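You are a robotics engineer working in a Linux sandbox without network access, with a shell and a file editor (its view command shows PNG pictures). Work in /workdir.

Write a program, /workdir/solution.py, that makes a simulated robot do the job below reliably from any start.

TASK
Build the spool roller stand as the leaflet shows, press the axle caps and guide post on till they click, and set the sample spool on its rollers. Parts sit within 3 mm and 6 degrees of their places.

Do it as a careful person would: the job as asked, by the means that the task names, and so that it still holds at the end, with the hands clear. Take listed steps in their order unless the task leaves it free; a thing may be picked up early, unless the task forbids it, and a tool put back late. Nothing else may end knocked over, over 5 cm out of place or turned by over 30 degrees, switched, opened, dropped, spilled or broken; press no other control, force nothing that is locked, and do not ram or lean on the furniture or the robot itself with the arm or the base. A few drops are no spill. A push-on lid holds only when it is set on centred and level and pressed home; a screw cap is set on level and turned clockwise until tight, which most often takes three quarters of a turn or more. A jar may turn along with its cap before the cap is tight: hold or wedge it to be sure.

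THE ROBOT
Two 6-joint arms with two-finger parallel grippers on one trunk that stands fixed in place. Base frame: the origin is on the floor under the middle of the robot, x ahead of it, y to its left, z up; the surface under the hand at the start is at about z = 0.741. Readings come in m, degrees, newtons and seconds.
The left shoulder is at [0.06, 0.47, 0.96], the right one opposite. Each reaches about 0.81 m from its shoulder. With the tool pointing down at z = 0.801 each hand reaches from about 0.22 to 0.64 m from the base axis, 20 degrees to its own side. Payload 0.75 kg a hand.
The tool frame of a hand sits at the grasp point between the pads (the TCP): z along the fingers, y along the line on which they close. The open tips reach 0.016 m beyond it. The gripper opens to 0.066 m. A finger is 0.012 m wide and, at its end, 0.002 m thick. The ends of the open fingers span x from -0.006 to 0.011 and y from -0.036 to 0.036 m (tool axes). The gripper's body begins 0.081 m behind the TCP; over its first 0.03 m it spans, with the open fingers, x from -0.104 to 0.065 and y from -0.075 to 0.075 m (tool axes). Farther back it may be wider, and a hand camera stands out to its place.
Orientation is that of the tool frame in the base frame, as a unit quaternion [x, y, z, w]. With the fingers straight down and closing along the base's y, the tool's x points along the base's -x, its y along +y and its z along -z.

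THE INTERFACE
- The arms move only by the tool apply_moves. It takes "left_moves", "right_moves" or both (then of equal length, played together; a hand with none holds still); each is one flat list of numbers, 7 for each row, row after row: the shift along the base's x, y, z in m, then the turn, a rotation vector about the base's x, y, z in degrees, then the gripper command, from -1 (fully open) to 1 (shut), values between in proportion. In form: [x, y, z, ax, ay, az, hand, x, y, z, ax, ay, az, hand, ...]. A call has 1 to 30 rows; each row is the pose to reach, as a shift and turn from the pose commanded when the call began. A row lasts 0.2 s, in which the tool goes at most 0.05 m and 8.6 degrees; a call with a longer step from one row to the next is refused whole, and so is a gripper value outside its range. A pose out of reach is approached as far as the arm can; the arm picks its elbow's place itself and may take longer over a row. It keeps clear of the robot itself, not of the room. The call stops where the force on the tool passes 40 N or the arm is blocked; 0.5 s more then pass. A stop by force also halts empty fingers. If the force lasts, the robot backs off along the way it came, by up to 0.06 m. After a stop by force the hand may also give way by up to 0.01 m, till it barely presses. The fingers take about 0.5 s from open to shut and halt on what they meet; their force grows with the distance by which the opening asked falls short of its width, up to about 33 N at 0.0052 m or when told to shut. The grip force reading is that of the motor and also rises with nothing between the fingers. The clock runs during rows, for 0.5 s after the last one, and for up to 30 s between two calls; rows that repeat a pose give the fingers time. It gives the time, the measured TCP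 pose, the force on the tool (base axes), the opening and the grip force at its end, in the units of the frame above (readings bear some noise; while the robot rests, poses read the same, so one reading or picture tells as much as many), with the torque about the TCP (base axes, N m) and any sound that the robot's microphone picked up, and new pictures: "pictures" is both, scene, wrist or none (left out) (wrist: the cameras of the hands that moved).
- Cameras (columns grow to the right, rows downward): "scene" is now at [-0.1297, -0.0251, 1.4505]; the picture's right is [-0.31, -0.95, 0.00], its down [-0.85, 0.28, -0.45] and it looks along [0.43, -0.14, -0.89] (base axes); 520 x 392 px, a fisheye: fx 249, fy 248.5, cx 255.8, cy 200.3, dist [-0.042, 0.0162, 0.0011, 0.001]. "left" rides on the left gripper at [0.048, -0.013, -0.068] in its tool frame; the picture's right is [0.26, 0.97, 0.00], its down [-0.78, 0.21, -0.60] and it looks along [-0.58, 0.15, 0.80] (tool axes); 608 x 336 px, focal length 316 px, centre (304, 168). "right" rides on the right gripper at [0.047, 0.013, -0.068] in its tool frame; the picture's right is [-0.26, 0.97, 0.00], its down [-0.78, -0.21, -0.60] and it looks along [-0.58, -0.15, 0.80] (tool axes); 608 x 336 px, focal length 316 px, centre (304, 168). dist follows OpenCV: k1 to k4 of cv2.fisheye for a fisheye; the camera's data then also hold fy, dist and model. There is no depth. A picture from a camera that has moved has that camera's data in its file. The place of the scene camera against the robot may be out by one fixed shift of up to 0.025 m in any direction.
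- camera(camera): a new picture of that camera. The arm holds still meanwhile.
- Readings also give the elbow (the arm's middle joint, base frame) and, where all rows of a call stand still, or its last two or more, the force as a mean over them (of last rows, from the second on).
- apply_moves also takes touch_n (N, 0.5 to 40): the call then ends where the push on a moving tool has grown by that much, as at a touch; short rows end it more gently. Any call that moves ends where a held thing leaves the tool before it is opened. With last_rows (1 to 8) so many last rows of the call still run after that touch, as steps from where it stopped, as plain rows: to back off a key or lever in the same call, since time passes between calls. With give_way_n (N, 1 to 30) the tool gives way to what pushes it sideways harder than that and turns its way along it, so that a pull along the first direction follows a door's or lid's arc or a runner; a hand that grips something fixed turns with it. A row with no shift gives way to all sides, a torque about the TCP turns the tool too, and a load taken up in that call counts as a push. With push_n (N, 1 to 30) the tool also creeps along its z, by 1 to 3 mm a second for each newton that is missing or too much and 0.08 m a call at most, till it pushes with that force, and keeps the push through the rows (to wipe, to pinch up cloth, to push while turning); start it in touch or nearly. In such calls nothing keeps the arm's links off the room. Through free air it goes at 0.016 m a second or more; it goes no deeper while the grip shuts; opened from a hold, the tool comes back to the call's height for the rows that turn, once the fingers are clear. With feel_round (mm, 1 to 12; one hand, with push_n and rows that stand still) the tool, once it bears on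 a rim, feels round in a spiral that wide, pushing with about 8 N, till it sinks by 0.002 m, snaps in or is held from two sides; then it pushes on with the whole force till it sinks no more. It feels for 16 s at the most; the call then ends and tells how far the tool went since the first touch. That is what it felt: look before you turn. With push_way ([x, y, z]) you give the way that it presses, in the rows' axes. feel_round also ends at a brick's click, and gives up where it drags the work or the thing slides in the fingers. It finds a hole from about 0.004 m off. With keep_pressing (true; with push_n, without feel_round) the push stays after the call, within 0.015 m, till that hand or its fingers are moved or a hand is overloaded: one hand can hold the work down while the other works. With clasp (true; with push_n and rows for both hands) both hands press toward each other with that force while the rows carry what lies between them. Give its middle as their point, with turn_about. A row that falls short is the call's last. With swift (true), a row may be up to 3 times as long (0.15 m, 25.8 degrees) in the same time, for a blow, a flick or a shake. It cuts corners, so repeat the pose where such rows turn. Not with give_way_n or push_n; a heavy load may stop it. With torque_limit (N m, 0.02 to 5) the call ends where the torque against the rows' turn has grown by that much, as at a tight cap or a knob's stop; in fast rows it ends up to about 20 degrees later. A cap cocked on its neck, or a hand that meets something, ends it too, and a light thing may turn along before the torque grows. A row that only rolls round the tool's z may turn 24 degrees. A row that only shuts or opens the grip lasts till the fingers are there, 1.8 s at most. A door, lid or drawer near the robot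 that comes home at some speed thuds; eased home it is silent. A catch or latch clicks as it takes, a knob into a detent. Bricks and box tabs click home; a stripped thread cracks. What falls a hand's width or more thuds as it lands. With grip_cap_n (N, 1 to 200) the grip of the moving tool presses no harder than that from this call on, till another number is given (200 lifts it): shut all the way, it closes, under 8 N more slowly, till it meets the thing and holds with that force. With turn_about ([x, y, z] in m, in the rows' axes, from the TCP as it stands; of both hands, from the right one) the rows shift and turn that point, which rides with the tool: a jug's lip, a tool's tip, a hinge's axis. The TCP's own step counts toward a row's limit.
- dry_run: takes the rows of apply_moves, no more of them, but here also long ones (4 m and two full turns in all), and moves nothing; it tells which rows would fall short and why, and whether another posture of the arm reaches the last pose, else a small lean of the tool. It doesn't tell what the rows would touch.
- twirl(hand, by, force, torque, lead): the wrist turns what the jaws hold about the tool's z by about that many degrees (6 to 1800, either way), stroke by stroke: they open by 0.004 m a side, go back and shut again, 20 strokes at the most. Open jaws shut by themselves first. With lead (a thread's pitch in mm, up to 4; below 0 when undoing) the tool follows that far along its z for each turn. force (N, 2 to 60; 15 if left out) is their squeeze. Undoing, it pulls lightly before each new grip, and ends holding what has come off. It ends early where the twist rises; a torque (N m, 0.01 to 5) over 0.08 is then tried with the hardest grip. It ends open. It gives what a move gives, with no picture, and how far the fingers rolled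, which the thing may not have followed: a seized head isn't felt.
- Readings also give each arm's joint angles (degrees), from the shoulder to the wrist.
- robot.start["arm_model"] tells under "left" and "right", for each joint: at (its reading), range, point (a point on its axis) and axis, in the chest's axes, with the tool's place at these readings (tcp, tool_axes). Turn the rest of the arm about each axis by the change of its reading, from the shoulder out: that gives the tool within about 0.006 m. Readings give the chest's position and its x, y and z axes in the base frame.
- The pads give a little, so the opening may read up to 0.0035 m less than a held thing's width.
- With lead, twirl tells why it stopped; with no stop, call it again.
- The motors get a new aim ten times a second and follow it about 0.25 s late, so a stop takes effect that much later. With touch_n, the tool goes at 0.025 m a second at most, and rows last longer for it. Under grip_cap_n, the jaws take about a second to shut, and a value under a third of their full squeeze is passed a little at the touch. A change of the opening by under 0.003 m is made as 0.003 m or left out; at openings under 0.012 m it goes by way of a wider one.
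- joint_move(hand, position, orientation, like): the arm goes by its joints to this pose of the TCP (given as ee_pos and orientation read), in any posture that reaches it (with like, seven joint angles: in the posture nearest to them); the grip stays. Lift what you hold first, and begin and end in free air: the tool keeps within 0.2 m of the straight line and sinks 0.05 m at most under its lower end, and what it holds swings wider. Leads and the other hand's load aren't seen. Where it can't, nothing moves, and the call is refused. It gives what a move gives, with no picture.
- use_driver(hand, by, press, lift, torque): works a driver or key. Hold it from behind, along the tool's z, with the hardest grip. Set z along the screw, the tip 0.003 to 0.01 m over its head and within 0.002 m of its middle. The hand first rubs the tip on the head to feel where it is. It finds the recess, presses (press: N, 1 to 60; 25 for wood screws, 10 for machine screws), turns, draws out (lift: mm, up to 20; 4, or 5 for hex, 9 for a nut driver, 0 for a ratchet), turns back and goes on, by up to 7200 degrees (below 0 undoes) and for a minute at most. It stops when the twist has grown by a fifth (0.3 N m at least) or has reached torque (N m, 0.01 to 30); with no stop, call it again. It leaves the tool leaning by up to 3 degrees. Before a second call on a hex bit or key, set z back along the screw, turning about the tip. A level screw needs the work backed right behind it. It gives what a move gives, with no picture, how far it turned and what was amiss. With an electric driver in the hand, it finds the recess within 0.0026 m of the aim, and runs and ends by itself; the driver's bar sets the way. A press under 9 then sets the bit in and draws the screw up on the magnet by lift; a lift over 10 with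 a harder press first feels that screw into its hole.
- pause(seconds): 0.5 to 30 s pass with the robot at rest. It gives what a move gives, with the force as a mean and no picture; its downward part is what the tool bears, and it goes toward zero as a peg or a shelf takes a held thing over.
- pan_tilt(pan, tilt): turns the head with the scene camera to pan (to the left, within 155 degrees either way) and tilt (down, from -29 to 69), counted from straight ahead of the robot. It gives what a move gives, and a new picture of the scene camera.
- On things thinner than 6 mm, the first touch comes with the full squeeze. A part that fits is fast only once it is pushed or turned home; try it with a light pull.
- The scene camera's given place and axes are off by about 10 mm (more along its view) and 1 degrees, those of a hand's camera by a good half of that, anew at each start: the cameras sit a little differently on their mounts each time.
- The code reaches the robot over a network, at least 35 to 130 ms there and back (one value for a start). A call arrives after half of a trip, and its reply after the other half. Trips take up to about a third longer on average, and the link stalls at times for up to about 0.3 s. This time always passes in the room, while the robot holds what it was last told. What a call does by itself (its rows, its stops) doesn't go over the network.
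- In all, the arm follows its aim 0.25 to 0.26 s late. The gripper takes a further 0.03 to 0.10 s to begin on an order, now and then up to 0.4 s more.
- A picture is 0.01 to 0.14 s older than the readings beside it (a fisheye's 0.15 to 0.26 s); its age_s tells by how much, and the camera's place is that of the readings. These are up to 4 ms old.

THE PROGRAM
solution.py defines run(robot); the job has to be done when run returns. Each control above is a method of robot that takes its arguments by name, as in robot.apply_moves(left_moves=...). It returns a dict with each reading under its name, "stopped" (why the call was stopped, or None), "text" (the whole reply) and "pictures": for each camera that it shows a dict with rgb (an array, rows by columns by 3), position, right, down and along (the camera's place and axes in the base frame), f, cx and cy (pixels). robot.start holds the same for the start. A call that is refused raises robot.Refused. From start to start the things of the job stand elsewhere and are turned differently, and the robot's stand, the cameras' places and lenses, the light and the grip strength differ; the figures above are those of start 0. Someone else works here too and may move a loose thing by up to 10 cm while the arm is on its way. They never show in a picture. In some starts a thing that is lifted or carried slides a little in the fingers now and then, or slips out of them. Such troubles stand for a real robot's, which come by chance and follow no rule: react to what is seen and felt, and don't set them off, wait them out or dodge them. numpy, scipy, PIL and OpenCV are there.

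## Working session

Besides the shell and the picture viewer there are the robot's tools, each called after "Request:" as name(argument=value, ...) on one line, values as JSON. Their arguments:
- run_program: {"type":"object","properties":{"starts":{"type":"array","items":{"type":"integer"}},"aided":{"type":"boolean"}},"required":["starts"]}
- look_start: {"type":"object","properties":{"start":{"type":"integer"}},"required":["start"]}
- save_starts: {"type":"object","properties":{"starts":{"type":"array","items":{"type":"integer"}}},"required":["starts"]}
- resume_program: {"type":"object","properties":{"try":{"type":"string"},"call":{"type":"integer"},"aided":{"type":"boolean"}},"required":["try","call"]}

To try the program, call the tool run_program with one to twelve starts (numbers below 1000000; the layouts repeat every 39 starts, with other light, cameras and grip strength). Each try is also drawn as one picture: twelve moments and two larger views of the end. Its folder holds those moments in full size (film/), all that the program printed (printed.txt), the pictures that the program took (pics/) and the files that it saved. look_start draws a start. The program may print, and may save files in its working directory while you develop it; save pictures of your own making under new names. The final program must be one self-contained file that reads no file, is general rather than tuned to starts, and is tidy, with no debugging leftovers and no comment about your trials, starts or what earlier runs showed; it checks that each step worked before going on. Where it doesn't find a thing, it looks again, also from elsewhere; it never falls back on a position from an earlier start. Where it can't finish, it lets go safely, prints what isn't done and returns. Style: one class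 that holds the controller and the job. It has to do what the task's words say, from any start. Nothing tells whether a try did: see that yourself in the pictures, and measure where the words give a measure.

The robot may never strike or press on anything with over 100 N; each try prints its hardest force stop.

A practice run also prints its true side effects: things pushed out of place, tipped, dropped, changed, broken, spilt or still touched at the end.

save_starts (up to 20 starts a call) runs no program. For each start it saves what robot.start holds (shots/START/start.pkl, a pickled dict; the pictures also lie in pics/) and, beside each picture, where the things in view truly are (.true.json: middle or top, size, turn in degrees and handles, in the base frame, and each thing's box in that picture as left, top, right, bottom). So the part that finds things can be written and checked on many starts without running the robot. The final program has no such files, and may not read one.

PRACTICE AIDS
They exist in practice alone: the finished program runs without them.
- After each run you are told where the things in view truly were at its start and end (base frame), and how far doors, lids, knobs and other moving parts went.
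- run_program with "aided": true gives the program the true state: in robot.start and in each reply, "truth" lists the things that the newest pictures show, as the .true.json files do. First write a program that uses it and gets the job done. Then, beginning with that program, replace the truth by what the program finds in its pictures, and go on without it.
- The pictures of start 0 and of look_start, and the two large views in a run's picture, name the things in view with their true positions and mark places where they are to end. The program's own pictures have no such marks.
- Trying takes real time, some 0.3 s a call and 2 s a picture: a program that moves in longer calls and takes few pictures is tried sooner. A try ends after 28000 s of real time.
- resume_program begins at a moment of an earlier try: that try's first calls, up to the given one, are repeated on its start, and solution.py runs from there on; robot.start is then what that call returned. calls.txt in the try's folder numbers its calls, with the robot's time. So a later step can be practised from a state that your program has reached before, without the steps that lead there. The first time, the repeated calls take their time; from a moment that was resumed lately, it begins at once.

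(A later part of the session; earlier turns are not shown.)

```bash
cd /workdir && python3 - <<'E'
s=open('tools/hook.py').read()
s=s.replace("if any(w in l.lower() for w in ('sound', 'click', 'thud', 'reach', 'stop', 'heard', 'clear')): ev","if not l.startswith('stops so far') and any(w in l.lower() for w in ('sound', 'click', 'thud', 'reach', 'stop', 'heard', 'clear')): ev")
open('tools/hook.py','w').write(s)
E
./build.sh; cat tools/feas3.py tools/ed.py
```

```text
_m=__name__; __name__='x'; exec(open('/workdir/tools/feas.py').read())
def builder(s):
    th,z=layout(s); b=Builder(Record(start=pickle.load(open(f'/workdir/shots/{s}/start.pkl','rb')))); b.table=z; b.things=th
    for t in th: t.lost=False; t.number=t.name
    b.base=[t for t in th if t.kind is BASE][0]; br,ar=[[t for t in th if t.kind is k][0] for k in (BEARING_RACK,AXLE_RACK)]
    behind=frame(Z*z+b.base.pose[:3,3]*[1,1,0],Z,np.cross(Z,ar.pose[:3,3]-br.pose[:3,3]))
    b.fence=[(LEAFLET,behind@pose(Y*(max(apply(inv(behind)@T,sh.corners)[:,1].max() for sh,T in b.bodies())+.005)))]
    b.outline=np.vstack([apply(T,sh.corners) for sh,T in b.bodies()])
    for st in STEPS: b.parts.append(next(t for t in th if t.kind is st.kind and not any(t is p for p in b.parts)))
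    return b
def where(B): return f'({B[0,3]:.2f},{B[1,3]:.2f},{twist(B)[5]/DEG:.0f})'
def report(b,B,ns=range(12)):
    o=''
    for n in ns:
        pk=b.pick_station(b.parts[n],b.base,*b.parts[:n]); l=choose_grip(pk); p=choose_grip(b.step_station(n,B),pk)
        o+=' X' if not l else ' -' if not p else f' {p.side[0]}{p.cost-l.cost:.0f}'
        if STEPS[n].presses: p=b.pressing(n,B,n<8); o+='/-' if not p else f'/{p.side[0]}{p.cost:.0f}'
    k=[b.backing(n,B,'right') for n in (6,7)]
    return where(B)+o+' F'+str([round(x.strength) if x else 0 for x in k])
if _m=='__main__':
    for s in map(int,sys.argv[1:]):
        b=builder(s); t0=time.time(); B=b.best_spot(range(12)); print(s,f'{time.time()-t0:.0f}s',where(b.base.pose),None if B is None else report(b,B),flush=True)
import glob,re
def _find(a):
    F=[f for f in sorted(glob.glob('/workdir/src/*.py')) if a in open(f).read()]
    assert len(F)==1 and open(F[0]).read().count(a)==1,(F,a[:70]); return F[0],open(F[0]).read()
def sub(a,b):
    f,s=_find(a); open(f,'w').write(s.replace(a,b))
def fn(name,b):
    """replace a whole function or method (b may be empty or hold several)"""
    f,s=_find(f'def {name}('); m=re.search(rf'^( *)def {name}\(.*\n(?:(?:\1 .*)?\n)*',s,re.M); old=m.group(0); tail=old[len(old.rstrip('\n')):]
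    open(f,'w').write(s.replace(old,b.strip('\n')+tail if b else ''))
def fsub(f,a,b):
    s=open(f).read(); assert a in s,a[:70]; open(f,'w').write(s.replace(a,b))
```

Request:
run_program(starts=[1,2,3,12], aided=true)

```text
start 1: the program ran to its end; ended at 1577 s after 1095 calls; force stops 1, the hardest at 43 N; side effects: none; picture: runs/070_start1/film.png
truly, at the start (base frame, m): roller stand base middle [0.412, 0.032, 0.761], turned -45.0 degrees; blue bearing middle [0.446, 0.337, 0.769], turned 154.0 degrees; blue bearing middle [0.415, 0.272, 0.769], turned 154.0 degrees; blue bearing middle [0.505, 0.308, 0.769], turned 154.0 degrees; blue bearing middle [0.473, 0.244, 0.769], turned 154.0 degrees; flanged roller middle [0.552, 0.245, 0.771], turned 154.0 degrees; flanged roller middle [0.614, 0.214, 0.771], turned 154.0 degrees; steel axle middle [0.378, -0.191, 0.767], turned -10.0 degrees; steel axle middle [0.43, -0.199, 0.767], turned -10.0 degrees; small sample spool middle [0.537, -0.212, 0.823], turned -9.0 degrees; black axle cap middle [0.344, 0.327, 0.757], turned 60.0 degrees; black axle cap middle [0.345, 0.242, 0.757], turned 88.0 degrees; filament guide post middle [0.288, -0.079, 0.782], turned -101.0 degrees; bearing rack middle [0.525, 0.258, 0.759], turned -116.0 degrees; axle rack middle [0.485, -0.204, 0.758], turned -99.0 degrees
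truly, at the end (base frame, m): roller stand base middle [0.371, 0.029, 0.761], turned -102.0 degrees; blue bearing middle [0.441, 0.052, 0.78], turned -50.0 degrees; blue bearing middle [0.422, -0.019, 0.772], turned -6.0 degrees; blue bearing middle [0.36, 0.068, 0.772], turned -12.0 degrees; flanged roller middle [0.431, 0.015, 0.776], turned 15.0 degrees; flanged roller middle [0.352, 0.033, 0.771], turned -12.0 degrees; steel axle middle [0.428, 0.002, 0.775], turned -108.0 degrees; steel axle middle [0.43, -0.199, 0.767], turned -10.0 degrees; small sample spool middle [0.537, -0.212, 0.823], turned -9.0 degrees; filament guide post middle [0.288, -0.079, 0.782], turned -101.0 degrees; bearing rack middle [0.525, 0.26, 0.759], turned -116.0 degrees; axle rack middle [0.485, -0.204, 0.758], turned -99.0 degrees; roller stand leaflet middle [0.776, 0.033, 0.881], turned -95.0 degrees; planet gear middle [0.517, -0.363, 0.761], turned -87.0 degrees; planet gear middle [0.537, -0.44, 0.761], turned -94.0 degrees; ring gear middle [0.408, -0.46, 0.761], turned -94.0 degrees
trouble: 6 stopped in row 2 (right hand): the force on the tool passed its limit at 43 N (the readings are from after the stop); the commanded pose is now the measured one
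trouble: 6 the axle cannot be gripped
EXC RuntimeError('it does not go home') ['build:1665', 'persist:1655']
1095 calls 117 pics 1576.9 s; real 1326

start 2: the program ran to its end; ended at 1920 s after 1392 calls; force stops 0; side effects: none; picture: runs/070_start2/film.png
truly, at the start (base frame, m): roller stand base middle [0.331, -0.004, 0.761], turned -2.0 degrees; blue bearing middle [0.404, 0.276, 0.769], turned 158.0 degrees; blue bearing middle [0.377, 0.209, 0.769], turned 158.0 degrees; blue bearing middle [0.465, 0.252, 0.769], turned 158.0 degrees; blue bearing middle [0.438, 0.185, 0.769], turned 158.0 degrees; flanged roller middle [0.516, 0.192, 0.771], turned 158.0 degrees; flanged roller middle [0.581, 0.166, 0.771], turned 158.0 degrees; steel axle middle [0.394, -0.247, 0.767], turned 9.0 degrees; steel axle middle [0.446, -0.237, 0.767], turned 9.0 degrees; small sample spool middle [0.552, -0.214, 0.823], turned 11.0 degrees; filament guide post middle [0.311, -0.147, 0.782], turned -55.0 degrees; bearing rack middle [0.488, 0.203, 0.759], turned -112.0 degrees; axle rack middle [0.5, -0.224, 0.758], turned -79.0 degrees
truly, at the end (base frame, m): roller stand base middle [0.352, 0.013, 0.761], turned -103.0 degrees; blue bearing middle [0.424, 0.035, 0.778], turned -106.0 degrees; blue bearing middle [0.403, -0.036, 0.773], turned -13.0 degrees; blue bearing middle [0.341, 0.053, 0.773], turned 167.0 degrees; blue bearing middle [0.325, -0.018, 0.773], turned -13.0 degrees; flanged roller middle [0.413, -0.001, 0.775], turned -8.0 degrees; flanged roller middle [0.332, 0.016, 0.772], turned 167.0 degrees; steel axle middle [0.411, -0.009, 0.775], turned -51.0 degrees; steel axle middle [0.446, -0.237, 0.767], turned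 9.0 degrees; small sample spool middle [0.552, -0.214, 0.823], turned 11.0 degrees; filament guide post middle [0.311, -0.147, 0.782], turned -55.0 degrees; bearing rack middle [0.486, 0.205, 0.759], turned -112.0 degrees; axle rack middle [0.5, -0.224, 0.758], turned -79.0 degrees; blue t-shirt middle [0.499, 0.632, 0.771], its own corners (two of the hem, then the upper outer ends) [[0.448, 0.611, 0.752], [0.504, 0.638, 0.751], [0.529, 0.569, 0.75], [0.461, 0.749, 0.75]], the middle of its top edge [0.546, 0.665, 0.751], 22% lying open
trouble: 4 the roller does not go in
trouble: 4 the roller does not go in
trouble: 6 the base does not show where it should be
trouble: 6 the base does not show where it should be
trouble: 6 the axle cannot be gripped
trouble: 6 the axle cannot be gripped
EXC RuntimeError(RuntimeError('the axle cannot be gripped')) ['build:1665', 'persist:1655']
1392 calls 163 pics 1919.8 s; real 1669

start 3: the program ran to its end; ended at 230 s after 121 calls; force stops 0; side effects: none; picture: runs/070_start3/film.png
truly, at the start (base frame, m): roller stand base middle [0.458, -0.034, 0.758], turned 111.0 degrees; blue bearing middle [0.41, 0.224, 0.766], turned -174.0 degrees; blue bearing middle [0.418, 0.153, 0.766], turned -174.0 degrees; blue bearing middle [0.475, 0.232, 0.766], turned -174.0 degrees; blue bearing middle [0.483, 0.16, 0.766], turned -174.0 degrees; flanged roller middle [0.548, 0.204, 0.768], turned -174.0 degrees; flanged roller middle [0.618, 0.211, 0.768], turned -174.0 degrees; steel axle middle [0.423, -0.235, 0.764], turned -14.0 degrees; steel axle middle [0.474, -0.246, 0.764], turned -14.0 degrees; small sample spool middle [0.581, -0.266, 0.82], turned -12.0 degrees; black axle cap middle [0.393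, 0.078, 0.754], turned 119.0 degrees; filament guide post middle [0.309, -0.135, 0.779], turned -121.0 degrees; bearing rack middle [0.518, 0.2, 0.756], turned -84.0 degrees; axle rack middle [0.529, -0.254, 0.755], turned -102.0 degrees
truly, at the end (base frame, m): roller stand base middle [0.415, -0.013, 0.758], turned -160.0 degrees; flanged roller middle [0.548, 0.204, 0.768], turned -174.0 degrees; flanged roller middle [0.618, 0.211, 0.768], turned -174.0 degrees; steel axle middle [0.423, -0.235, 0.764], turned -14.0 degrees; steel axle middle [0.474, -0.246, 0.764], turned -14.0 degrees; small sample spool middle [0.581, -0.266, 0.82], turned -12.0 degrees; black axle cap middle [0.393, 0.078, 0.754], turned 119.0 degrees; black axle cap middle [0.341, 0.014, 0.754], turned 74.0 degrees; filament guide post middle [0.309, -0.135, 0.779], turned -121.0 degrees; axle rack middle [0.529, -0.254, 0.755], turned -102.0 degrees; bearing rack middle [0.518, 0.2, 0.756], turned -84.0 degrees; blue t-shirt middle [0.503, 0.584, 0.767], its own corners (two of the hem, then the upper outer ends) [[0.452, 0.562, 0.749], [0.507, 0.59, 0.747], [0.534, 0.522, 0.747], [0.461, 0.7, 0.747]], the middle of its top edge [0.549, 0.619, 0.747], 22% lying open; planet gear middle [0.518, -0.446, 0.758], turned -84.0 degrees; roller stand leaflet middle [0.831, -0.018, 0.878], turned -93.0 degrees
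EXC RuntimeError('stopped in row 22 (right hand): the held thing left the tool; the commanded pose is now the measured one') ['build:1663', 'prepare:1659', 'stage_base:1607', 'move_to_spot:1333', 'set_down:1321', 'travel:921', 'drive:1725', 'drive:869', 'send:848', 'heed_stop:838']
121 calls 27 pics 229.7 s; real 130

start 12: the program ran to its end; ended at 301 s after 139 calls; force stops 0; side effects: none; picture: runs/070_start12/film.png
truly, at the start (base frame, m): roller stand base middle [0.444, -0.046, 0.757], turned -107.0 degrees; blue bearing middle [0.413, 0.212, 0.764], turned -160.0 degrees; blue bearing middle [0.438, 0.145, 0.764], turned -160.0 degrees; blue bearing middle [0.474, 0.235, 0.764], turned -160.0 degrees; blue bearing middle [0.499, 0.167, 0.764], turned -160.0 degrees; flanged roller middle [0.552, 0.225, 0.766], turned -160.0 degrees; flanged roller middle [0.618, 0.249, 0.766], turned -160.0 degrees; steel axle middle [0.392, -0.245, 0.762], turned -6.0 degrees; steel axle middle [0.445, -0.249, 0.762], turned -6.0 degrees; small sample spool middle [0.553, -0.254, 0.818], turned -4.0 degrees; filament guide post middle [0.284, -0.068, 0.778], turned -107.0 degrees; bearing rack middle [0.524, 0.215, 0.755], turned -70.0 degrees; axle rack middle [0.5, -0.25, 0.754], turned -94.0 degrees; planet gear middle [0.507, -0.426, 0.757], turned -86.0 degrees
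truly, at the end (base frame, m): roller stand base middle [0.444, -0.046, 0.757], turned -107.0 degrees; blue bearing middle [0.413, 0.212, 0.764], turned -160.0 degrees; blue bearing middle [0.438, 0.145, 0.764], turned -160.0 degrees; flanged roller middle [0.552, 0.225, 0.766], turned -160.0 degrees; flanged roller middle [0.618, 0.249, 0.766], turned -160.0 degrees; steel axle middle [0.392, -0.245, 0.762], turned -6.0 degrees; steel axle middle [0.445, -0.249, 0.762], turned -6.0 degrees; small sample spool middle [0.553, -0.254, 0.818], turned -4.0 degrees; black axle cap middle [0.339, 0.188, 0.753], turned 78.0 degrees; black axle cap middle [0.333, 0.035, 0.753], turned 94.0 degrees; filament guide post middle [0.284, -0.068, 0.778], turned -107.0 degrees; ring gear middle [0.4, -0.526, 0.756], turned -93.0 degrees; planet gear middle [0.528, -0.503, 0.757], turned -93.0 degrees; planet gear middle [0.507, -0.426, 0.757], turned -86.0 degrees; planet carrier middle [0.557, -0.602, 0.754], turned -63.0 degrees; gearbox base middle [0.454, -0.754, 0.782], turned -93.0 degrees
EXC RuntimeError('the guide post is nowhere to be seen') ['build:1663', 'prepare:1658', 'survey:1161', 'find:1054']
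139 calls 35 pics 300.9 s; real 164
```

```bash
cd /workdir && python3 tools/ev.py 070_start1 0 2000 '^(> mount|> press|> tamp|PRINT (seat|trouble)|TEXT)' | head -60
```

```text
(no output)
```

```bash
cd /workdir && python3 tools/ev.py 070_start2 0 2000 '^(> mount|> press|> tamp|> line_up|PRINT (seat|trouble)|TEXT)' | cut -c1-80 | tr '\n' ';'; echo; python3 tools/ev.py 070_start12 60 140 'post' y | head -30
```

```text
218 > mount 0 ;238 > line_up left bearing ;262 > mount 0 ;270 seat 0 [-.5 0 -.8] .3 ;270 > mount 1 ;288 > line_up left bearing ;315 > mount 1 ;326 seat 1 [.5 -.4 -1.4] .7 ;326 > mount 2 ;343 > line_up left bearing ;369 > mount 2 ;379 seat 2 [-.3 .1 -.6] .7 ;379 > mount 3 ;400 > line_up left bearing ;427 > mount 3 ;437 seat 3 [-.4 .1 -.2] .9 ;437 > mount 4 ;454 > line_up left roller ;476 > line_up left roller ;493 > line_up left roller ;509 trouble: 4 the roller does not go in ;535 > mount 4 ;557 > line_up left roller ;585 > line_up left roller ;600 > line_up left roller ;623 trouble: 4 the roller does not go in ;651 > mount 4 ;668 > line_up left roller ;701 > mount 4 ;709 seat 4 [.3 0 .3] .2 ;709 > mount 5 ;730 > line_up left roller ;756 > mount 5 ;764 seat 5 [.6 .4 .4] .2 ;764 > mount 6 ;779 > line_up right axle ;941 > mount 6 ;951 seat 6 [17 -2 .9] 1.2 ;951 > press_home 6 .01702699539082205 True ;1060 > mount 6 ;1069 seat 6 [10.1 1 7.3] 5.4 ;1121 trouble: 6 the base does not show where it should be ;1133 > mount 6 ;1139 seat 6 [10.1 -1.8 7.1] 4.8 ;1178 trouble: 6 the base does not show where it should be ;1190 > mount 6 ;1196 seat 6 [10.2 -1.3 7.7] 5.1 ;1240 trouble: 6 the axle cannot be gripped ;1243 > mount 6 ;1248 seat 6 [10.1 3.5 5.7] 5 ;1248 > press_home 6 .010116225769430104 True ;1338 > mount 6 ;1348 seat 6 [7.4 6 8.6] 7.1 ;1392 trouble: 6 the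 axle cannot be gripped ;
86 > find guide post 
86 sfit 49 sightings guide post .51/11 d [.5 .6 0 0 0 1.8] err[4.3 2.8 .4] yaw 132/-107 
86 sfit 50 sightings guide post .51/11 d [.5 .6 0 0 0 1.8] err[4.3 2.8 .4] yaw -48/-107 
86 sfit 51 sightings guide post 1.00/11 d [.2 -.9 0 0 0 2.5] err[3.3 2 .4] yaw 73/-107 
98 sfit 52 sightings guide post 1.00/45 d [.9 .1 0 0 0 1.3] err[2.8 1.2 .4] yaw 71/-107 
98 sfit 53 sightings guide post 1.00/45 d [.9 .1 0 0 0 1.5] err[2.8 1.2 .4] yaw -109/-107 
98 sfit 54 sightings guide post .67/48 d [1.2 -1.6 0 0 0 -.6] err[3.1 1.5 .4] yaw 159/-107 
103 f55 find guide post .59/93 d [.6 0 0 0 0 -4.7] err[3.4 1.2 .3] yaw 67/-107 
103 sfit 56 sightings guide post .59/94 d [.1 -.2 0 0 0 -4.7] err[3.5 1.1 .3] yaw 65/-107 
103 sfit 57 sightings guide post .59/93 d [.1 -.2 0 0 0 -4.3] err[3.5 1.2 .3] yaw -114/-107 
103 sfit 58 sightings guide post .47/90 d [.7 -.4 -.1 0 0 -8.2] err[4.5 .5 .3] yaw 142/-107 
108 sfit 59 sightings guide post .65/14 d [5 4.7 0 0 0 1.1] err[51.5 -829 .4] yaw 91/-107 
108 sfit 60 sightings guide post .65/14 d [5 4.7 0 0 0 1.1] err[51.5 -829 .4] yaw -89/-107 
108 sfit 61 sightings guide post .99/31 d [.4 -.1 0 0 0 2.5] err[3.4 1.5 .4] yaw 73/-107 
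108 sfit 62 sightings guide post .99/31 d [.4 -.1 0 0 0 2.8] err[3.4 1.5 .4] yaw -107/-107 
108 sfit 63 sightings guide post .65/14 d [5 4.7 0 0 0 1.1] err[51.5 -829 .4] yaw 1/-107 
108 sfit 64 sightings guide post .65/28 d [.7 .1 0 0 0 -1.5] err[2.7 2 .4] yaw 119/-107 
113 f65 find guide post .07/87 d [1.8 1.8 0 0 0 3] err[53.4 -827.3 .4] yaw 94/-107 
118 sfit 66 sightings guide post 1.00/39 d [1.7 4.6 0 0 0 .3] err[2.9 -.2 .4] yaw 80/-107 
118 sfit 67 sightings guide post 1.00/39 d [1.7 4.6 0 0 0 .2] err[2.9 -.1 .4] yaw -100/-107 
118 sfit 68 sightings guide post .85/41 d [1.6 4.4 0 0 0 .6] err[2.8 -.3 .4] yaw 171/-107 
118 sfit 69 sightings guide post .24/55 d [1.1 0 0 0 0 -2.6] err[273.3 690.2 .4] yaw 97/-107 
118 sfit 70 sightings guide post .25/55 d [1.1 -.1 0 0 0 -2] err[273.4 690.2 .4] yaw -82/-107 
118 sfit 71 sightings guide post .39/55 d [-1 2.1 0 0 0 5.2] err[281.9 671.8 .4] yaw 5/-107 
129 sfit 72 sightings guide post .97/46 d [1 -.5 0 0 0 11.4] err[2.1 .1 .4] yaw 61/-107 
129 sfit 73 sightings guide post .96/46 d [1 -.5 0 0 0 11] err[2.1 .1 .4] yaw -119/-107 
129 sfit 74 sightings guide post .96/45 d [.9 -1.8 0 0 0 -15.8] err[2.1 .3 .4] yaw 84/-107 
139 sfit 75 sightings guide post .99/46 d [1 -2.3 0 0 0 -9.3] err[1.4 -2 .4] yaw 81/-107 
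139 sfit 76 sightings guide post .99/46 d [1 -2.2 0 0 0 -9.3] err[1.4 -2 .4] yaw -99/-107 
139 sfit 77 sightings guide post .91/45 d [-.5 2 0 0 0 -13.3] err[1.6 -3.2 .4] yaw -3/-107 
```

```bash
cd /workdir && sed -i "s#runs/{sys.argv\[1\]}\*'))\[-1\]#runs/{sys.argv[1]}*'),key=len)[0]#" tools/*.py; grep -n "glob.glob" tools/{replay,st,fits,pics,frc}.py | cut -c1-140; python3 tools/ev.py 070_start1 0 2000 '^(> mount|> press|> tamp|PRINT (seat|trouble)|TEXT)' | cut -c1-80| tr '\n' ';'; python3 tools/fits.py 070_start12 2 3 120x120 55 52 && echo ok
```

```text
tools/replay.py:3:    d=sorted(glob.glob(f'/workdir/runs/{tag}*'))[-1]; return pickle.load(open(d+'/log.pkl','rb'))
tools/st.py:4:    d = sorted(glob.glob(f'/workdir/runs/{run}*'))[-1]; L = pickle.load(open(d + '/log.pkl', 'rb'))
tools/pics.py:3:d=sorted(glob.glob(f'/workdir/runs/{sys.argv[1]}*'),key=len)[0]; L=pickle.load(open(d+'/log.pkl','rb'))
tools/frc.py:2:d=sorted(glob.glob(f'/workdir/runs/{sys.argv[1]}*'),key=len)[0]; L=pickle.load(open(d+'/log.pkl','rb')); lo,hi,k=map(int,sys.
171 > mount 0 ;210 > mount 0 ;217 seat 0 [-.7 0 -.2] 6.4 ;217 > mount 1 ;261 > mount 1 ;272 seat 1 [.7 -.5 -1] 2.4 ;272 > mount 2 ;311 > mount 2 ;321 seat 2 [-.6 .2 -.3] 6.7 ;321 > mount 3 ;361 > mount 3 ;371 seat 3 [-.1 0 -.2] .5 ;371 > mount 4 ;441 > mount 4 ;449 seat 4 [-.1 .4 .6] .2 ;449 > mount 5 ;521 > mount 5 ;529 seat 5 [-.1 .1 .2] .5 ;529 > mount 6 ;716 > mount 6 ;726 seat 6 [17.4 -2.1 4.4] 3.2 ;726 > press_home 6 .01741157850615748 True ;795 TEXT stopped in row 2 (right hand): the force on the tool passed its limit a;797 trouble: 6 stopped in row 2 (right hand): the force on the tool passed its l;813 > mount 6 ;819 seat 6 [13.1 1.5 9.3] 6.6 ;871 trouble: 6 the axle cannot be gripped ;874 > mount 6 ;884 seat 6 [13.1 3.4 9.1]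 7.1 ;938 > mount 6 ;948 seat 6 [13 3.1 6.8] 5.7 ;990 > mount 6 ;999 seat 6 [13 2.9 7.2] 5.9 ;1043 > mount 6 ;1053 seat 6 [13.1 2.6 7.2] 5.9 ;ok
```

```bash
cd /workdir && sed -i "s#\*'))\[-1\]#*'),key=len)[0]#" tools/replay.py tools/st.py; python3 tools/ev.py 070_start1 600 800 '^(PRINT dbg)' | sed 's/dbg //; s/^[0-9]* //' | tr '\n' ';' | sed 's/feed //g; s/vice /v/g'; echo; echo; python3 tools/ev.py 070_start2 800 1060 '^(PRINT dbg v)' | sed 's/dbg //; s/^[0-9]* //' | tr '\n' ';' | sed 's/feed //g; s/vice /v/g'
```

```text
9 32 [71.6 .3 .2] ;11 32 [71.8 .6 .2] ;12 32 [71.8 .4 -.6] ;14 32 [71.3 .3 .1] ;15 32 [69.5 .2 1.3] ;15 32 [69.1 0 .8] ;17 32 [68 -.1 .9] ;18 32 [65.7 -.4 .7] ;18 32 [60.4 -.5 1.7] ;16 32 [56.3 -.1 .6] ;16 32 [56.2 .7 -.8] ;19 32 [55.5 .6 -1.1] ;20 32 [55.1 .5 -1] ;21 32 [55.1 .1 -1] ;23 32 [54.2 -.5 -.4] ;24 32 [44.6 -3.2 3.8] ;19 32 [32.5 -.8 5.4] ;15 32 [27.7 .2 .9] ;14 32 [25.6 .2 -.2] ;16 32 [24.3 .6 -.3] ;18 32 [24.1 .4 -.3] ;19 32 [23.5 .3 -.4] ;21 32 [23 .3 -.5] ;22 32 [15.8 -1 2.5] ;18 32 [7 -1.1 2.8] ;16 32 [1.4 -.2 1.5] ;15 32 [1.1 .1 1.6] ;17 32 [1 0 .3] ;19 32 [.9 .1 -.3] ;20 32 [.6 .1 -.3] ;22 32 [.1 .2 -.7] ;23 32 [-.4 .2 -.6] ;v0 0 63.2 [-1 -1 0] ;v5 8 61.8 [-1 0 0] ;v10 15 60.9 [-1 0 0] ;v14 19 58.9 [-2 0 0] ;v14 26 56.5 [-2 0 1] ;v14 28 54.8 [-3 -1 2] ;v14 27 54.8 [-3 0 2] ;v16 27 50.5 [-4 0 2] ;

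v1 1 63.2 [0 -1 1] ;v6 6 61.4 [-1 -2 0] ;v11 13 60.5 [-1 -1 0] ;v14 16 58.1 [-1 -1 0] ;v14 20 56.3 [-1 -1 1] ;v14 28 54.7 [-2 -1 1] ;v14 26 52.9 [-3 0 2] ;v14 32 52.5 [-3 0 2] ;v16 31 46.9 [-3 0 1] ;v12 12 43.2 [5 0 -3] ;v9 9 39.3 [9 1 -4] ;v14 15 38.6 [10 -1 -3] ;v16 21 33.8 [10 -2 -2] ;
```

View /workdir/v/a.png

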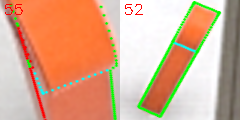

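```bash
cd /workdir && cat tools/xr.py; cat > /tmp/x1.py <<'E'

def thread(self, arm, number, seat):
    step, known = STEPS[number], self.base.pose
    backing = self.backing(number, known, arm.side)
    helper = self.hold_base(backing)
    self.shift(self.base, known)
    self.recheck(self.base, [self.look(arm)], SLID)
    way, home = self.base.pose[:3, :3] @ step.way, self.base.pose @ seat
    self.offer(arm, step, seat)
    if self.feed(arm, [self.holding_at(arm, pose(way * (step.depth - 5 * MM)) @ home)], way, 5, helper) > 2.5 * MM:
        self.ease_off(); self.advance(arm, step, seat, step.depth + RUN_UP, stride=4 * MM, free=False); self.release(helper); return False
    goal = pose(way * step.short + Z * MM) @ home
    self.feed(arm, [self.holding_at(arm, goal @ at(turn=X * angle)) for angle in (0, 8, 0, -8) * 8], way, backing.strength, helper)
    print('F', backing.strength, rel(self))
    goal = pose(way * -MM + 1.5 * Z * MM) @ home
    tw = [self.holding_at(arm, goal @ at(turn=X * angle)) for angle in (0, 8, 16, 8, 0, -8, -16, -8, 0, 0)]
    for k in range(7):
        m = self.feed(arm, tw, way, backing.strength, helper)
        print(round(m / MM, 1), rel(self))
        if m < 3 * MM: break
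    raise SystemError('end')
Builder.thread = thread
E
grep -n "force, stride, trim, snaps = 0" src/*.py
```

```text
def rel(b, y):
    T = LAST.truth; B = [t for t in T if t['name'] == 'roller stand base']
    if not B: return 'no base'
    B = B[0]; F = inv(pose([*B['centre'][:2], B['foot_top_z'][0]], Z * B['yaw'] * DEG)); s = f"B{B['centre'][0]*1000:.0f},{B['centre'][1]*1000:.0f}"
    for t in T:
        p = apply(F, t['centre']) / MM - [0, y, 24]
        if TN.get(t['name']) in (BEARING, AXLE, ROLLER, CAP) and abs(p[1]) < 15 and abs(p[0]) < 130 and (TN[t['name']] in (AXLE, CAP) or p[2] > 1.5 or abs(t['tilt'] - 90) > 1):
            s += f" |{p[0]:.0f} {p[1]:.0f} {p[2]:.0f} t{t['tilt']-90}"
    return s
src/74_handle.py:219:        force, stride, trim, snaps = 0, MM, np.zeros(3), self.snaps
```

```bash
cd /workdir && python3 - <<'E'
s=open('/tmp/x1.py').read()
a=s.index("    print('F'"); b=s.index("    raise SystemError")
s=s[:a]+'''    def state():
        self.robot.camera(camera=helper.side); return rel(self, 60)
    print('F', round(backing.strength), state())
    goal = pose(1.5 * Z * MM) @ home; trim = np.zeros(3); F = min(27, backing.strength); force = 16
    tw = [self.holding_at(arm, goal @ at(turn=X * angle)) for angle in (0, 8, 16, 8, 0, -8, -16, -8)]
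    for k in range(7):
        o = []
        for g in tw:
            miss = lambda: apply(arm.pose @ inv(g) @ goal - goal, [.049, 0, 0]) - apply(helper.pose - forward(helper.side, helper.stay), FINGERTIPS) * [1, 1, 0]
            force = min(F, force + 3); before = miss(); given = apply(helper.pose - forward(helper.side, helper.stay), FINGERTIPS) * [1, 1, 0]
            self.brace(helper, way * force); arm.push = wrench(-way * force)
            self.drive(arm, inverse(arm.side, pose(given + way * (before @ way - MM) + trim) @ g), free=False)
            m = miss(); trim = np.clip(trim - 0.3 * (m - way * (m @ way)), -3 * MM, 3 * MM); o.append(round(m @ way / MM, 1))
            if m @ way < 0: break
        print(*o, (self.base.pose[:3, :3].T @ m / MM).round(), state())
        if m @ way < 0: break
    arm.load = None; self.release(arm); print(state()); self.release(helper)
'''+s[b:]
open('/tmp/x1.py','w').write(s)
E
python3 tools/resume.py 070_start1 6 tools/xr.py /tmp/x1.py
```

```text
070_start1 call 529
```

Request:
resume_program(try="070_start1", call=529, aided=true)

```text
start 1: the program ran to its end; ended at 1192 s after 353 calls; force stops 0; side effects: none; picture: runs/071_start1/film.png
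truly, at the start (base frame, m): roller stand base middle [0.412, 0.032, 0.761], turned -45.0 degrees; blue bearing middle [0.446, 0.337, 0.769], turned 154.0 degrees; blue bearing middle [0.415, 0.272, 0.769], turned 154.0 degrees; blue bearing middle [0.505, 0.308, 0.769], turned 154.0 degrees; blue bearing middle [0.473, 0.244, 0.769], turned 154.0 degrees; flanged roller middle [0.552, 0.245, 0.771], turned 154.0 degrees; flanged roller middle [0.614, 0.214, 0.771], turned 154.0 degrees; steel axle middle [0.378, -0.191, 0.767], turned -10.0 degrees; steel axle middle [0.43, -0.199, 0.767], turned -10.0 degrees; small sample spool middle [0.537, -0.212, 0.823], turned -9.0 degrees; black axle cap middle [0.344, 0.327, 0.757], turned 60.0 degrees; black axle cap middle [0.345, 0.242, 0.757], turned 88.0 degrees; filament guide post middle [0.288, -0.079, 0.782], turned -101.0 degrees; bearing rack middle [0.525, 0.258, 0.759], turned -116.0 degrees; axle rack middle [0.485, -0.204, 0.758], turned -99.0 degrees
truly, at the end (base frame, m): roller stand base middle [0.37, 0.019, 0.761], turned -105.0 degrees; blue bearing middle [0.387, -0.128, 0.767], turned -160.0 degrees; blue bearing middle [0.374, -0.21, 0.767], turned 177.0 degrees; blue bearing middle [0.36, 0.059, 0.772], turned -15.0 degrees; blue bearing middle [0.342, -0.011, 0.772], turned -15.0 degrees; flanged roller middle [0.3, -0.08, 0.764], turned 14.0 degrees; flanged roller middle [0.351, 0.024, 0.772], turned -15.0 degrees; steel axle middle [0.379, -0.18, 0.767], turned 171.0 degrees; steel axle middle [0.43, -0.198, 0.767], turned -10.0 degrees; small sample spool middle [0.537, -0.212, 0.823], turned -9.0 degrees; black axle cap middle [0.345, 0.242, 0.757], turned 88.0 degrees; axle rack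 middle [0.485, -0.204, 0.758], turned -99.0 degrees; bearing rack middle [0.525, 0.26, 0.759], turned -116.0 degrees; planet gear middle [0.517, -0.363, 0.761], turned -87.0 degrees; blue t-shirt middle [0.557, 0.667, 0.77], its own corners (two of the hem, then the upper outer ends) [[0.506, 0.647, 0.752], [0.562, 0.672, 0.75], [0.586, 0.603, 0.75], [0.522, 0.784, 0.75]], the middle of its top edge [0.605, 0.698, 0.75], 22% lying open; roller stand leaflet middle [0.776, 0.033, 0.881], turned -95.0 degrees
F 26 B365,22 |-0 -0 -1 t3 |70 -1 3 t3
trouble: 6 stopped in row 1 (left hand): the arm was blocked; the commanded pose is now the measured one
trouble: 6 stopped (right hand): the held thing left the tool; the commanded pose is now the measured one
F 26 B367,26 |19 -0 0 t1
trouble: 6 stopped in row 3 (left hand): the arm was blocked; the commanded pose is now the measured one
trouble: 6 the axle cannot be gripped
trouble: 6 the axle cannot be gripped
trouble: 6 the axle cannot be gripped
trouble: 6 the axle cannot be gripped
EXC RuntimeError(RuntimeError('the axle cannot be gripped')) ['build:1665', 'persist:1655']
350 calls 21 pics 1192.0 s; real 445
```

```bash
cd /workdir && python3 tools/ev.py 071_start1 0 400 '^(PRINT|TEXT|> )' | cut -c1-60 | sed 's/[0-9]* dbg feed //' | tr '\n' ';' | cut -c1-4200; cat tools/frc.py
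```

```text
0 > mount 6 ;0 > seize axle axle ;4 > close_on right axle ;20 > line_up right axle ;35 > close_on left base ;0 1 [6.7 -.4 -.2] ;2 1 [4.4 .2 .3] ;1 1 [.5 -.3 1.1] ;1 1 [0 .6 0] ;0 32 [72.8 .6 -.3] ;2 32 [72.5 -.3 .4] ;3 32 [72.5 .2 .8] ;5 32 [72 .2 .2] ;6 32 [71.5 .3 .5] ;7 32 [70.9 .1 .2] ;9 32 [70.3 .2 .1] ;10 32 [70.4 .6 .5] ;11 32 [70.2 .5 .3] ;13 32 [70.2 .5 .1] ;14 32 [69.9 .9 -.1] ;16 32 [69.7 .8 -.1] ;17 32 [69.6 .3 -.1] ;19 32 [68.6 -.6 .1] ;19 32 [67.2 -.5 .8] ;20 32 [67.1 -.4 .6] ;22 32 [67 -.3 .7] ;23 32 [66.7 .2 .7] ;25 32 [66.4 .2 .7] ;26 31 [65.8 2 .2] ;26 30 [49.4 -3.7 8.3] ;101 F 26 B365,22 |-0 -0 -1 t3 |70 -1 3 t3 ;115 TEXT stopped in row 1 (left hand): the arm was blocked; ;117 trouble: 6 stopped in row 1 (left hand): the arm was blo;117 > free_hands ;117 > release left ;129 TEXT heard: thud ;132 TEXT stopped (right hand): the held thing left the tool;;134 trouble: 6 stopped (right hand): the held thing left the;134 > free_hands ;134 > release right ;145 > mount 6 ;145 > seize axle axle ;145 > refind axle ;156 > close_on right axle ;172 > line_up right axle ;187 > close_on left base ;0 1 [5.3 .6 .1] ;0 1 [3.4 .2 -.3] ;1 1 [-.4 -1.1 .9] ;0 32 [71.6 -.3 .8] ;1 32 [68.7 -.9 1.3] ;0 32 [65.2 .2 -.5] ;0 32 [62.4 .6 -.2] ;0 32 [59.3 0 .4] ;0 32 [56.8 .8 -.3] ;1 32 [51.9 -1.4 1] ;0 32 [48.4 .8 -.1] ;0 32 [44.8 -1.1 0] ;0 32 [40.8 -.3 -.4] ;0 32 [36.9 .2 .1] ;0 32 [33.2 0 -.4] ;0 32 [29.5 .1 -.1] ;0 32 [29.1 .7 -.6] ;3 32 [28.8 1.2 -1.6] ;4 32 [28.6 .4 -.9] ;6 32 [28.4 -.2 .1] ;7 32 [28.2 -.1 .5] ;9 32 [28 .3 .5] ;10 32 [28.4 .3 .6] ;12 32 [28.2 .3 .6] ;14 32 [27.6 -.1 .2] ;15 32 [27.7 .3 .4] ;17 32 [26.9 .2 1] ;18 32 [25.3 1.1 1.5] ;18 32 [22.8 .4 1.3] ;19 32 [19.3 .7 .8] ;18 32 [14.3 .5 1.6] ;17 32 [9.4 .5 1.4] ;17 32 [5.8 .6 .7] ;17 32 [1.5 .1 1.3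] ;16 32 [.3 .3 .4] ;18 32 [.2 .6 -.2] ;21 32 [-.1 .8 -.4] ;294 F 26 B367,26 |19 -0 0 t1 ;310 TEXT stopped in row 3 (left hand): the arm was blocked; ;312 trouble: 6 stopped in row 3 (left hand): the arm was blo;312 > free_hands ;312 > release left ;332 > release right ;343 > mount 6 ;343 > seize axle axle ;343 trouble: 6 the axle cannot be gripped ;343 > free_hands ;346 > mount 6 ;346 > seize axle axle ;346 trouble: 6 the axle cannot be gripped ;346 > free_hands ;348 > mount 6 ;348 > seize axle axle ;348 trouble: 6 the axle cannot be gripped ;348 > free_hands ;350 > mount 6 ;350 > seize axle axle ;350 trouble: 6 the axle cannot be gripped ;350 EXC RuntimeError(RuntimeError('the axle cannot be grippe;350 350 calls 21 pics 1192 s; real 445 ;
exec(open('/workdir/tools/dev.py').read())
d=sorted(glob.glob(f'/workdir/runs/{sys.argv[1]}*'),key=len)[0]; L=pickle.load(open(d+'/log.pkl','rb')); lo,hi,k=map(int,sys.argv[2:5])
for h in sys.argv[5:]:
    D=[x for x in L['drv'] if lo<=x[0]<=hi and x[1]==h]; T0=forward(h,D[0][5])
    for x in D[::k]:
        T=forward(h,x[5]); print(x[0],h[0],x[7][:3].round(0),np.round(x[10]),(apply(T-T0,FINGERTIPS)/MM).round(1),(gap(T0,T)[3:]/DEG).round(1))
```

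```bash
cd /workdir && python3 tools/ev.py 071_start1 0 400 '^REF' | head -5; python3 tools/frc.py 071_start1 288 312 1 right left; python3 tools/frc.py 071_start1 92 116 1 right left
```

```text
108 REFUSED it found no way there; nothing moved 
110 REFUSED it found no way there; nothing moved 
265 REFUSED it found no way there; nothing moved 
268 REFUSED it found no way there; nothing moved 
270 REFUSED it found no way there; nothing moved 
293 r [ 5. 20. -0.] [ -6. -23.   6.] [0. 0. 0.] [ 0. -0. -0.]
298 r [ 5. 18. -0.] [-13. -29.   0.] [-0.1  0.2  1. ] [-0.2  0.1  0.1]
303 r [ 6. 21. -0.] [  4. -10.  -2.] [0.1 2.7 2.3] [-1.8 -7.4 -0.1]
308 r [ 6. 24. -0.] [  2. -12.  -1.] [0.3 4.3 2.9] [ -4.  -15.4  -0.2]
291 l [ -3. -13. -18.] [-1. 23. 23.] [0. 0. 0.] [ 0. -0.  0.]
296 l [ -3. -12. -18.] [ 1. 20. 22.] [ 0. -0. -0.] [-0.2  0.3 -0.2]
300 l [ -4. -15. -18.] [10. 13. 10.] [-0.1  0.1  0. ] [-0.  0.  0.]
305 l [ -5. -17. -18.] [ 0. 28. 23.] [ 0.1  0.1 -0.2] [-0.1  0.   0.2]
92 r [ 6. 23.  0.] [ -5. -23.   5.] [0. 0. 0.] [-0. -0.  0.]
94 r [ 6. 24.  0.] [ -6. -26.   6.] [0.1 0.2 0. ] [ 0.  -0.1 -0. ]
97 r [ 6. 25.  0.] [  1. -17.  -2.] [ 1.2  1.4 -0.4] [-2.  -7.4 -0.3]
100 r [ 6. 25.  0.] [ -7. -25.   2.] [ 0.3 18.2  7.7] [ 2.4 -1.6  0.8]
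104 r [ 5. 18.  0.] [-11. -24.   6.] [ 6.1 24.1  6.8] [ 0.9 -0.6  0.3]
107 r [ 5. 21.  0.] [ -2. -16.   6.] [ 6.3 35.2  6.8] [-0.3 -8.4  0.2]
112 r [ 6. 24.  0.] [ -4. -21.   5.] [ 6.2 48.9  7. ] [ -1.6 -16.2   0.5]
93 l [ -4. -17. -18.] [ 0. 23. 22.] [0. 0. 0.] [-0.  0.  0.]
95 l [ -5. -19. -18.] [11. 15.  9.] [-0.1  0.4  0.2] [ 0.1 -0.   0. ]
98 l [ -5. -19. -18.] [ 0. 26. 22.] [0.  0.8 0. ] [ 0.  -0.1  0.2]
102 l [ -3. -12. -18.] [ 3. 15. 14.] [-0.   1.   0.1] [ 0.1 -0.  -0. ]
105 l [ -4. -15. -18.] [ 5. 20. 21.] [-0.   0.7  0. ] [-0.1 -0.1 -0. ]
109 l [ -4. -17. -18.] [ 4. 21. 16.] [-0.   0.7  0.1] [-0.1 -0.  -0. ]
113 l [ -5. -19. -18.] [ 6. 20. 16.] [-0.1  0.6  0. ] [-0.1 -0.   0.1]
```

```bash
cd /workdir && cp -r src /tmp/src_c8 && python3 - <<'E'
exec(open('tools/ed.py').read())
fn('feed','''
    def feed(self, arm, goals, way, limit, helper=None):
        """Pushes the hand in against a way out, toward a pose or till a snap; returns how far it stays short.

        The soft arm would swerve if it were just sent beyond what stops it. So slow going is turned
        into a push straight along the way, up to a limit in newtons. Several goals are taken in turn.
        """
        def miss():
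            given = apply(helper.pose - forward(helper.side, helper.stay), FINGERTIPS) * [1, 1, 0] if helper else 0
            return apply(arm.pose - goal, FINGERTIPS) - given

        force, stride, trim, snaps, least, stalls = 0, MM, np.zeros(3), self.snaps, np.inf, 0
        for goal in cycle(goals):
            if helper:
                self.brace(helper, way * force)
            before, arm.push = miss(), wrench(-way * force)
            shift = apply(arm.pose - goal, FINGERTIPS) - before + way * (before @ way - stride) + trim
            self.drive(arm, inverse(arm.side, pose(shift) @ goal), free=False)
            short, gain = miss() @ way, (before - miss()) @ way
            print('dbg feed', round(force), (self.base.pose[:3, :3].T @ miss() / MM).round(1))
            least, stalls = (short, 0) if short < least - 0.5 * MM else (least, stalls + (force >= limit))
            if short < 0 or self.snaps > snaps or stalls > 2 * len(goals) - 2 or norm(miss() - way * short) > 8 * MM:
                return short
            trim = np.clip(trim - 0.3 * (miss() - way * short), -3 * MM, 3 * MM)
            force = np.clip(force + np.clip(2 - gain / MM, -3, 2), 0, limit)
            stride = np.clip(gain, 0.5 * MM, 2 * MM)
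''')
sub("import product, tee","import cycle, product, tee")
sub("unit(force) * max(norm(force) / 2, norm(force) - TABLE_GRIP) - Z","force / 2 - Z")
sub("HOLD_DOWN, TABLE_GRIP = 18, 7","HOLD_DOWN, TABLE_GRIP = 20, 11")
E
cat > /tmp/x1.py <<'E'

def thread(self, arm, number, seat):
    step, known = STEPS[number], self.base.pose
    backing = self.backing(number, known, arm.side)
    helper = self.hold_base(backing)
    self.shift(self.base, known)
    self.recheck(self.base, [self.look(arm)], SLID)
    way, home = self.base.pose[:3, :3] @ step.way, self.base.pose @ seat
    self.offer(arm, step, seat)
    if self.feed(arm, [self.holding_at(arm, pose(way * (step.depth - 5 * MM)) @ home)], way, 5, helper) > 2.5 * MM:
        self.ease_off(); self.advance(arm, step, seat, step.depth + RUN_UP, stride=4 * MM, free=False); self.release(helper); return False
    def state():
        self.robot.camera(camera=helper.side); return rel(self, 60)
    try:
        m = self.feed(arm, [self.holding_at(arm, home @ at(turn=X * angle)) for angle in (0, 6, 12, 6, 0, -6, -12, -6)], way, 24, helper)
        print(round(m / MM, 1), state())
        self.ease_off(); arm.load = None
        self.set_fingers(arm, arm.width / MM + 4); self.glide(arm, pose(way * 1.5 * MM) @ arm.pose, free=False); self.glide(arm, arm.pose @ BACK_OFF)
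        print(state()); self.release(helper)
    except RuntimeError as e: print(e, state())
    raise SystemError('end')
Builder.thread = thread
E
python3 tools/resume.py 070_start1 6 tools/xr.py /tmp/x1.py
cat > tools/fd.sh <<'E'
#!/bin/sh
# compact feed / vice log
python3 /workdir/tools/ev.py $1 ${2:-0} ${3:-9999} '^(PRINT|TEXT|REF)' | cut -c1-60 | sed 's/^[0-9]* dbg feed //; s/^[0-9]* dbg vice /v/; s/^[0-9]* REFUSED.*/R/; s/ \[/:/; s/\] //' | tr '\n' ';'; echo
E
chmod +x tools/fd.sh
```

```text
070_start1 call 529
```

Request:
resume_program(try="070_start1", call=529, aided=true)

```text
start 1: the program ran to its end; ended at 1074 s after 239 calls; force stops 1, the hardest at 40 N; side effects: rs base is still touched; rs axle is still touched; picture: runs/072_start1/film.png
truly, at the start (base frame, m): roller stand base middle [0.412, 0.032, 0.761], turned -45.0 degrees; blue bearing middle [0.446, 0.337, 0.769], turned 154.0 degrees; blue bearing middle [0.415, 0.272, 0.769], turned 154.0 degrees; blue bearing middle [0.505, 0.308, 0.769], turned 154.0 degrees; blue bearing middle [0.473, 0.244, 0.769], turned 154.0 degrees; flanged roller middle [0.552, 0.245, 0.771], turned 154.0 degrees; flanged roller middle [0.614, 0.214, 0.771], turned 154.0 degrees; steel axle middle [0.378, -0.191, 0.767], turned -10.0 degrees; steel axle middle [0.43, -0.199, 0.767], turned -10.0 degrees; small sample spool middle [0.537, -0.212, 0.823], turned -9.0 degrees; black axle cap middle [0.344, 0.327, 0.757], turned 60.0 degrees; black axle cap middle [0.345, 0.242, 0.757], turned 88.0 degrees; filament guide post middle [0.288, -0.079, 0.782], turned -101.0 degrees; bearing rack middle [0.525, 0.258, 0.759], turned -116.0 degrees; axle rack middle [0.485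, -0.204, 0.758], turned -99.0 degrees
truly, at the end (base frame, m): roller stand base middle [0.369, 0.026, 0.761], turned -103.0 degrees; blue bearing middle [0.436, 0.048, 0.773], turned -56.0 degrees; blue bearing middle [0.42, -0.022, 0.773], turned -62.0 degrees; blue bearing middle [0.358, 0.066, 0.772], turned -14.0 degrees; flanged roller middle [0.428, 0.013, 0.773], turned -13.0 degrees; flanged roller middle [0.349, 0.03, 0.772], turned -13.0 degrees; steel axle middle [0.424, -0.004, 0.773], turned -13.0 degrees; steel axle middle [0.43, -0.198, 0.767], turned -23.0 degrees; small sample spool middle [0.538, -0.212, 0.823], turned -9.0 degrees; filament guide post middle [0.288, -0.079, 0.782], turned -101.0 degrees; axle rack middle [0.485, -0.204, 0.758], turned -99.0 degrees; bearing rack middle [0.525, 0.26, 0.759], turned -116.0 degrees; roller stand leaflet middle [0.776, 0.033, 0.881], turned -95.0 degrees; ring gear middle [0.408, -0.46, 0.761], turned -94.0 degrees
stopped in row 3 (right hand): the force on the tool passed its limit at 40 N (the readings are from after the stop); the commanded pose is now the measured one B369,26 |-37 0 0 t-6 |17 0 0 t0
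EXC SystemError('end') ['build:1660', 'persist:1645', 'mount:1612', 'put_in:1539', 'thread:1700']
236 calls 6 pics 1074.2 s; real 352
```

```bash
cd /workdir && tools/fd.sh 072
```

```text
0:5.7 -.1 -.6;1:3.4 0 .5;1:.2 0 .9;0:.5 .3 .3;2:.4 .3 .3;4:.3 -.1 -.3;5:.4 0 -.3;0:90.4 0 .2;2:90.1 .1 0;4:89.9 .4 .4;6:89.5 -.2 1.3;7:88.6 .2 1.3;8:88.2 1.1 .5;10:87.9 .8 .5;12:87.3 1.1 .4;13:86.2 1.1 .4;14:85.3 .6 0;15:85 1.1 1.3;17:85.1 -.5 0;19:84.3 -.9 .8;20:84.3 -.9 .8;22:83.9 -1 -.1;24:82.1 .1 -.1;24:79.2 .7 .7;23:71.6 -.6 2.8;20:66.5 -1.3 1;17:65.6 -.3 -.6;19:64.8 -.2 -.5;20:63.1 -.2 .1;20:61.6 -.3 .3;21:58.3 .2 .6;20:56.6 .7 .5;20:54.8 .7 .1;20:50.2 -.4 2.1;18:45.6 -.5 2.1;16:42.9 -.4 1.4;16:40.8 -.1 1.4;16:40 .3 1;17:38.8 .1 1.2;18:37.8 .1 1.2;19:34.5 0 1.3;18:31.2 -.2 1.6;16:25.8 -.5 2.7;13:24 -.7 2.6;14:21.9 -.2 2.8;14:19.2 .2 3.1;R;13:18.1 0 2.5;R;14:17.9 0 2;R;R;16:17 -.5 2;R;R;18:16.6 -.5 2;19:15.5 -.1 1.7;R;R;20:15.1 -.2 1.8;R;R;R;22:15.1 .2 2.3;R;R;R;233 TEXT stopped in row 3 (right hand): the force on the too;236 stopped in row 3 (right hand): the force on the tool pas;236 EXC SystemError('end'):'build:1660', 'persist:1645', 'm;236 236 calls 6 pics 1074.2 s; real 352 ;
```

```bash
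cd /workdir && for r in 068_start3 067_start2 067_start7 064_start12; do echo $r; python3 tools/ev.py $r 0 9999 '^PRINT dbg vice' | sed 's/^[0-9]* dbg vice //; s/ \[.*//' | head -40| tr '\n' ';'; echo; done; python3 - <<'E'
import glob,pickle,re
G={}
for d in glob.glob('runs/*start*/log.pkl'):
    s=int(re.search(r'start(\d+)',d).group(1))
    if s in G and G[s]>15: continue
    try: L=pickle.load(open(d,'rb')); C=L['calls'] if isinstance(L,dict) else L
    except Exception as e: continue
    try: G[s]=max([c[2].get(h+'_grip_force',0) for c in C if isinstance(c[2],dict) for h in('left','right')]+[G.get(s,0)])
    except Exception as e: pass
print({k:v for k,v in sorted(G.items()) if v>10})
E
```

```text
068_start3

067_start2
0 0 63.1;4 5 61.5;8 15 60.5;12 16 58.7;15 22 57;15 28 55.4;15 27 54.9;15 26 54.6;17 33 53.6;17 33 53.2;17 31 52.5;17 30 48.3;9 13 43.9;14 20 43.5;17 32 43.3;17 32 43.3;
067_start7

064_start12

{0: 33.6, 1: 34.0, 2: 33.9, 3: 18.8, 4: 26.7, 7: 33.9, 12: 33.7, 24: 20.9}
```

```bash
cd /workdir && python3 - <<'E'
import glob,pickle,re,numpy as np
G={}
for d in sorted(glob.glob('runs/*start*/log.pkl')):
    s=int(re.search(r'start(\d+)',d).group(1))
    try: L=pickle.load(open(d,'rb')); C=L['calls'] if isinstance(L,dict) else L
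    except Exception as e: continue
    for h in('left','right'):
        try: g=max([(c[2].get(h+'_grip_force',0),round(c[2].get(h+'_grip_width',0)*1000),d[5:8]) for c in C if isinstance(c[2],dict)])
        except Exception as e: continue
        G[s,h[0]]=max(G.get((s,h[0]),(0,)),g)
print({k:v for k,v in sorted(G.items()) if v[0]>10})
L=pickle.load(open('runs/070_start1/log.pkl','rb'))
print([(c[0][0],round(c[2]['right_grip_width']*1000,1),c[2]['right_grip_force']) for c in L['calls'][772:796] if isinstance(c[2],dict)])
E
```

```text
{(0, 'l'): (33.7, 6, '025'), (0, 'r'): (33.6, 32, '025'), (1, 'l'): (34.0, 32, '072'), (1, 'r'): (34.0, 13, '070'), (2, 'l'): (33.9, 23, '070'), (2, 'r'): (33.9, 13, '070'), (3, 'l'): (23.7, 32, '068'), (3, 'r'): (23.9, 13, '068'), (4, 'l'): (26.7, 0, '018'), (7, 'l'): (33.9, 32, '067'), (7, 'r'): (33.6, 13, '067'), (12, 'l'): (34.0, 32, '061'), (12, 'r'): (34.0, 18, '038'), (24, 'l'): (20.9, 0, '018')}
[('a', 56.8, 26.0), ('a', 56.5, 25.4), ('a', 55.1, 27.9), ('a', 55.1, 28.0), ('a', 54.8, 27.7), ('a', 54.8, 27.1), ('a', 54.8, 27.4), ('a', 54.8, 26.8), ('a', 54.8, 26.7), ('a', 54.5, 26.7), ('a', 54.5, 26.3), ('a', 50.5, 13.0), ('a', 45.5, 5.5), ('j', 44.4, 1.9)]
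```

```bash
cd /workdir && python3 - <<'E'
import glob,pickle,re,numpy as np
for r in ('067_start3','068_start3','061_start12','062_start12','060_start12'):
    try: L=pickle.load(open(f'runs/{r}/log.pkl','rb'))
    except Exception: continue
    D=[x for x in L['drv'] if x[9]=='press_home' and x[11]>.036]
    print(r,' '.join(f"{np.linalg.norm(x[7][:2]):.0f}/{L['calls'][x[0]-1][2][x[1]+'_grip_force']:.0f}/{x[11]*1000:.1f}" for x in D[:30]))
E
```

```text
067_start3 
068_start3 
061_start12 
062_start12 
060_start12 
```

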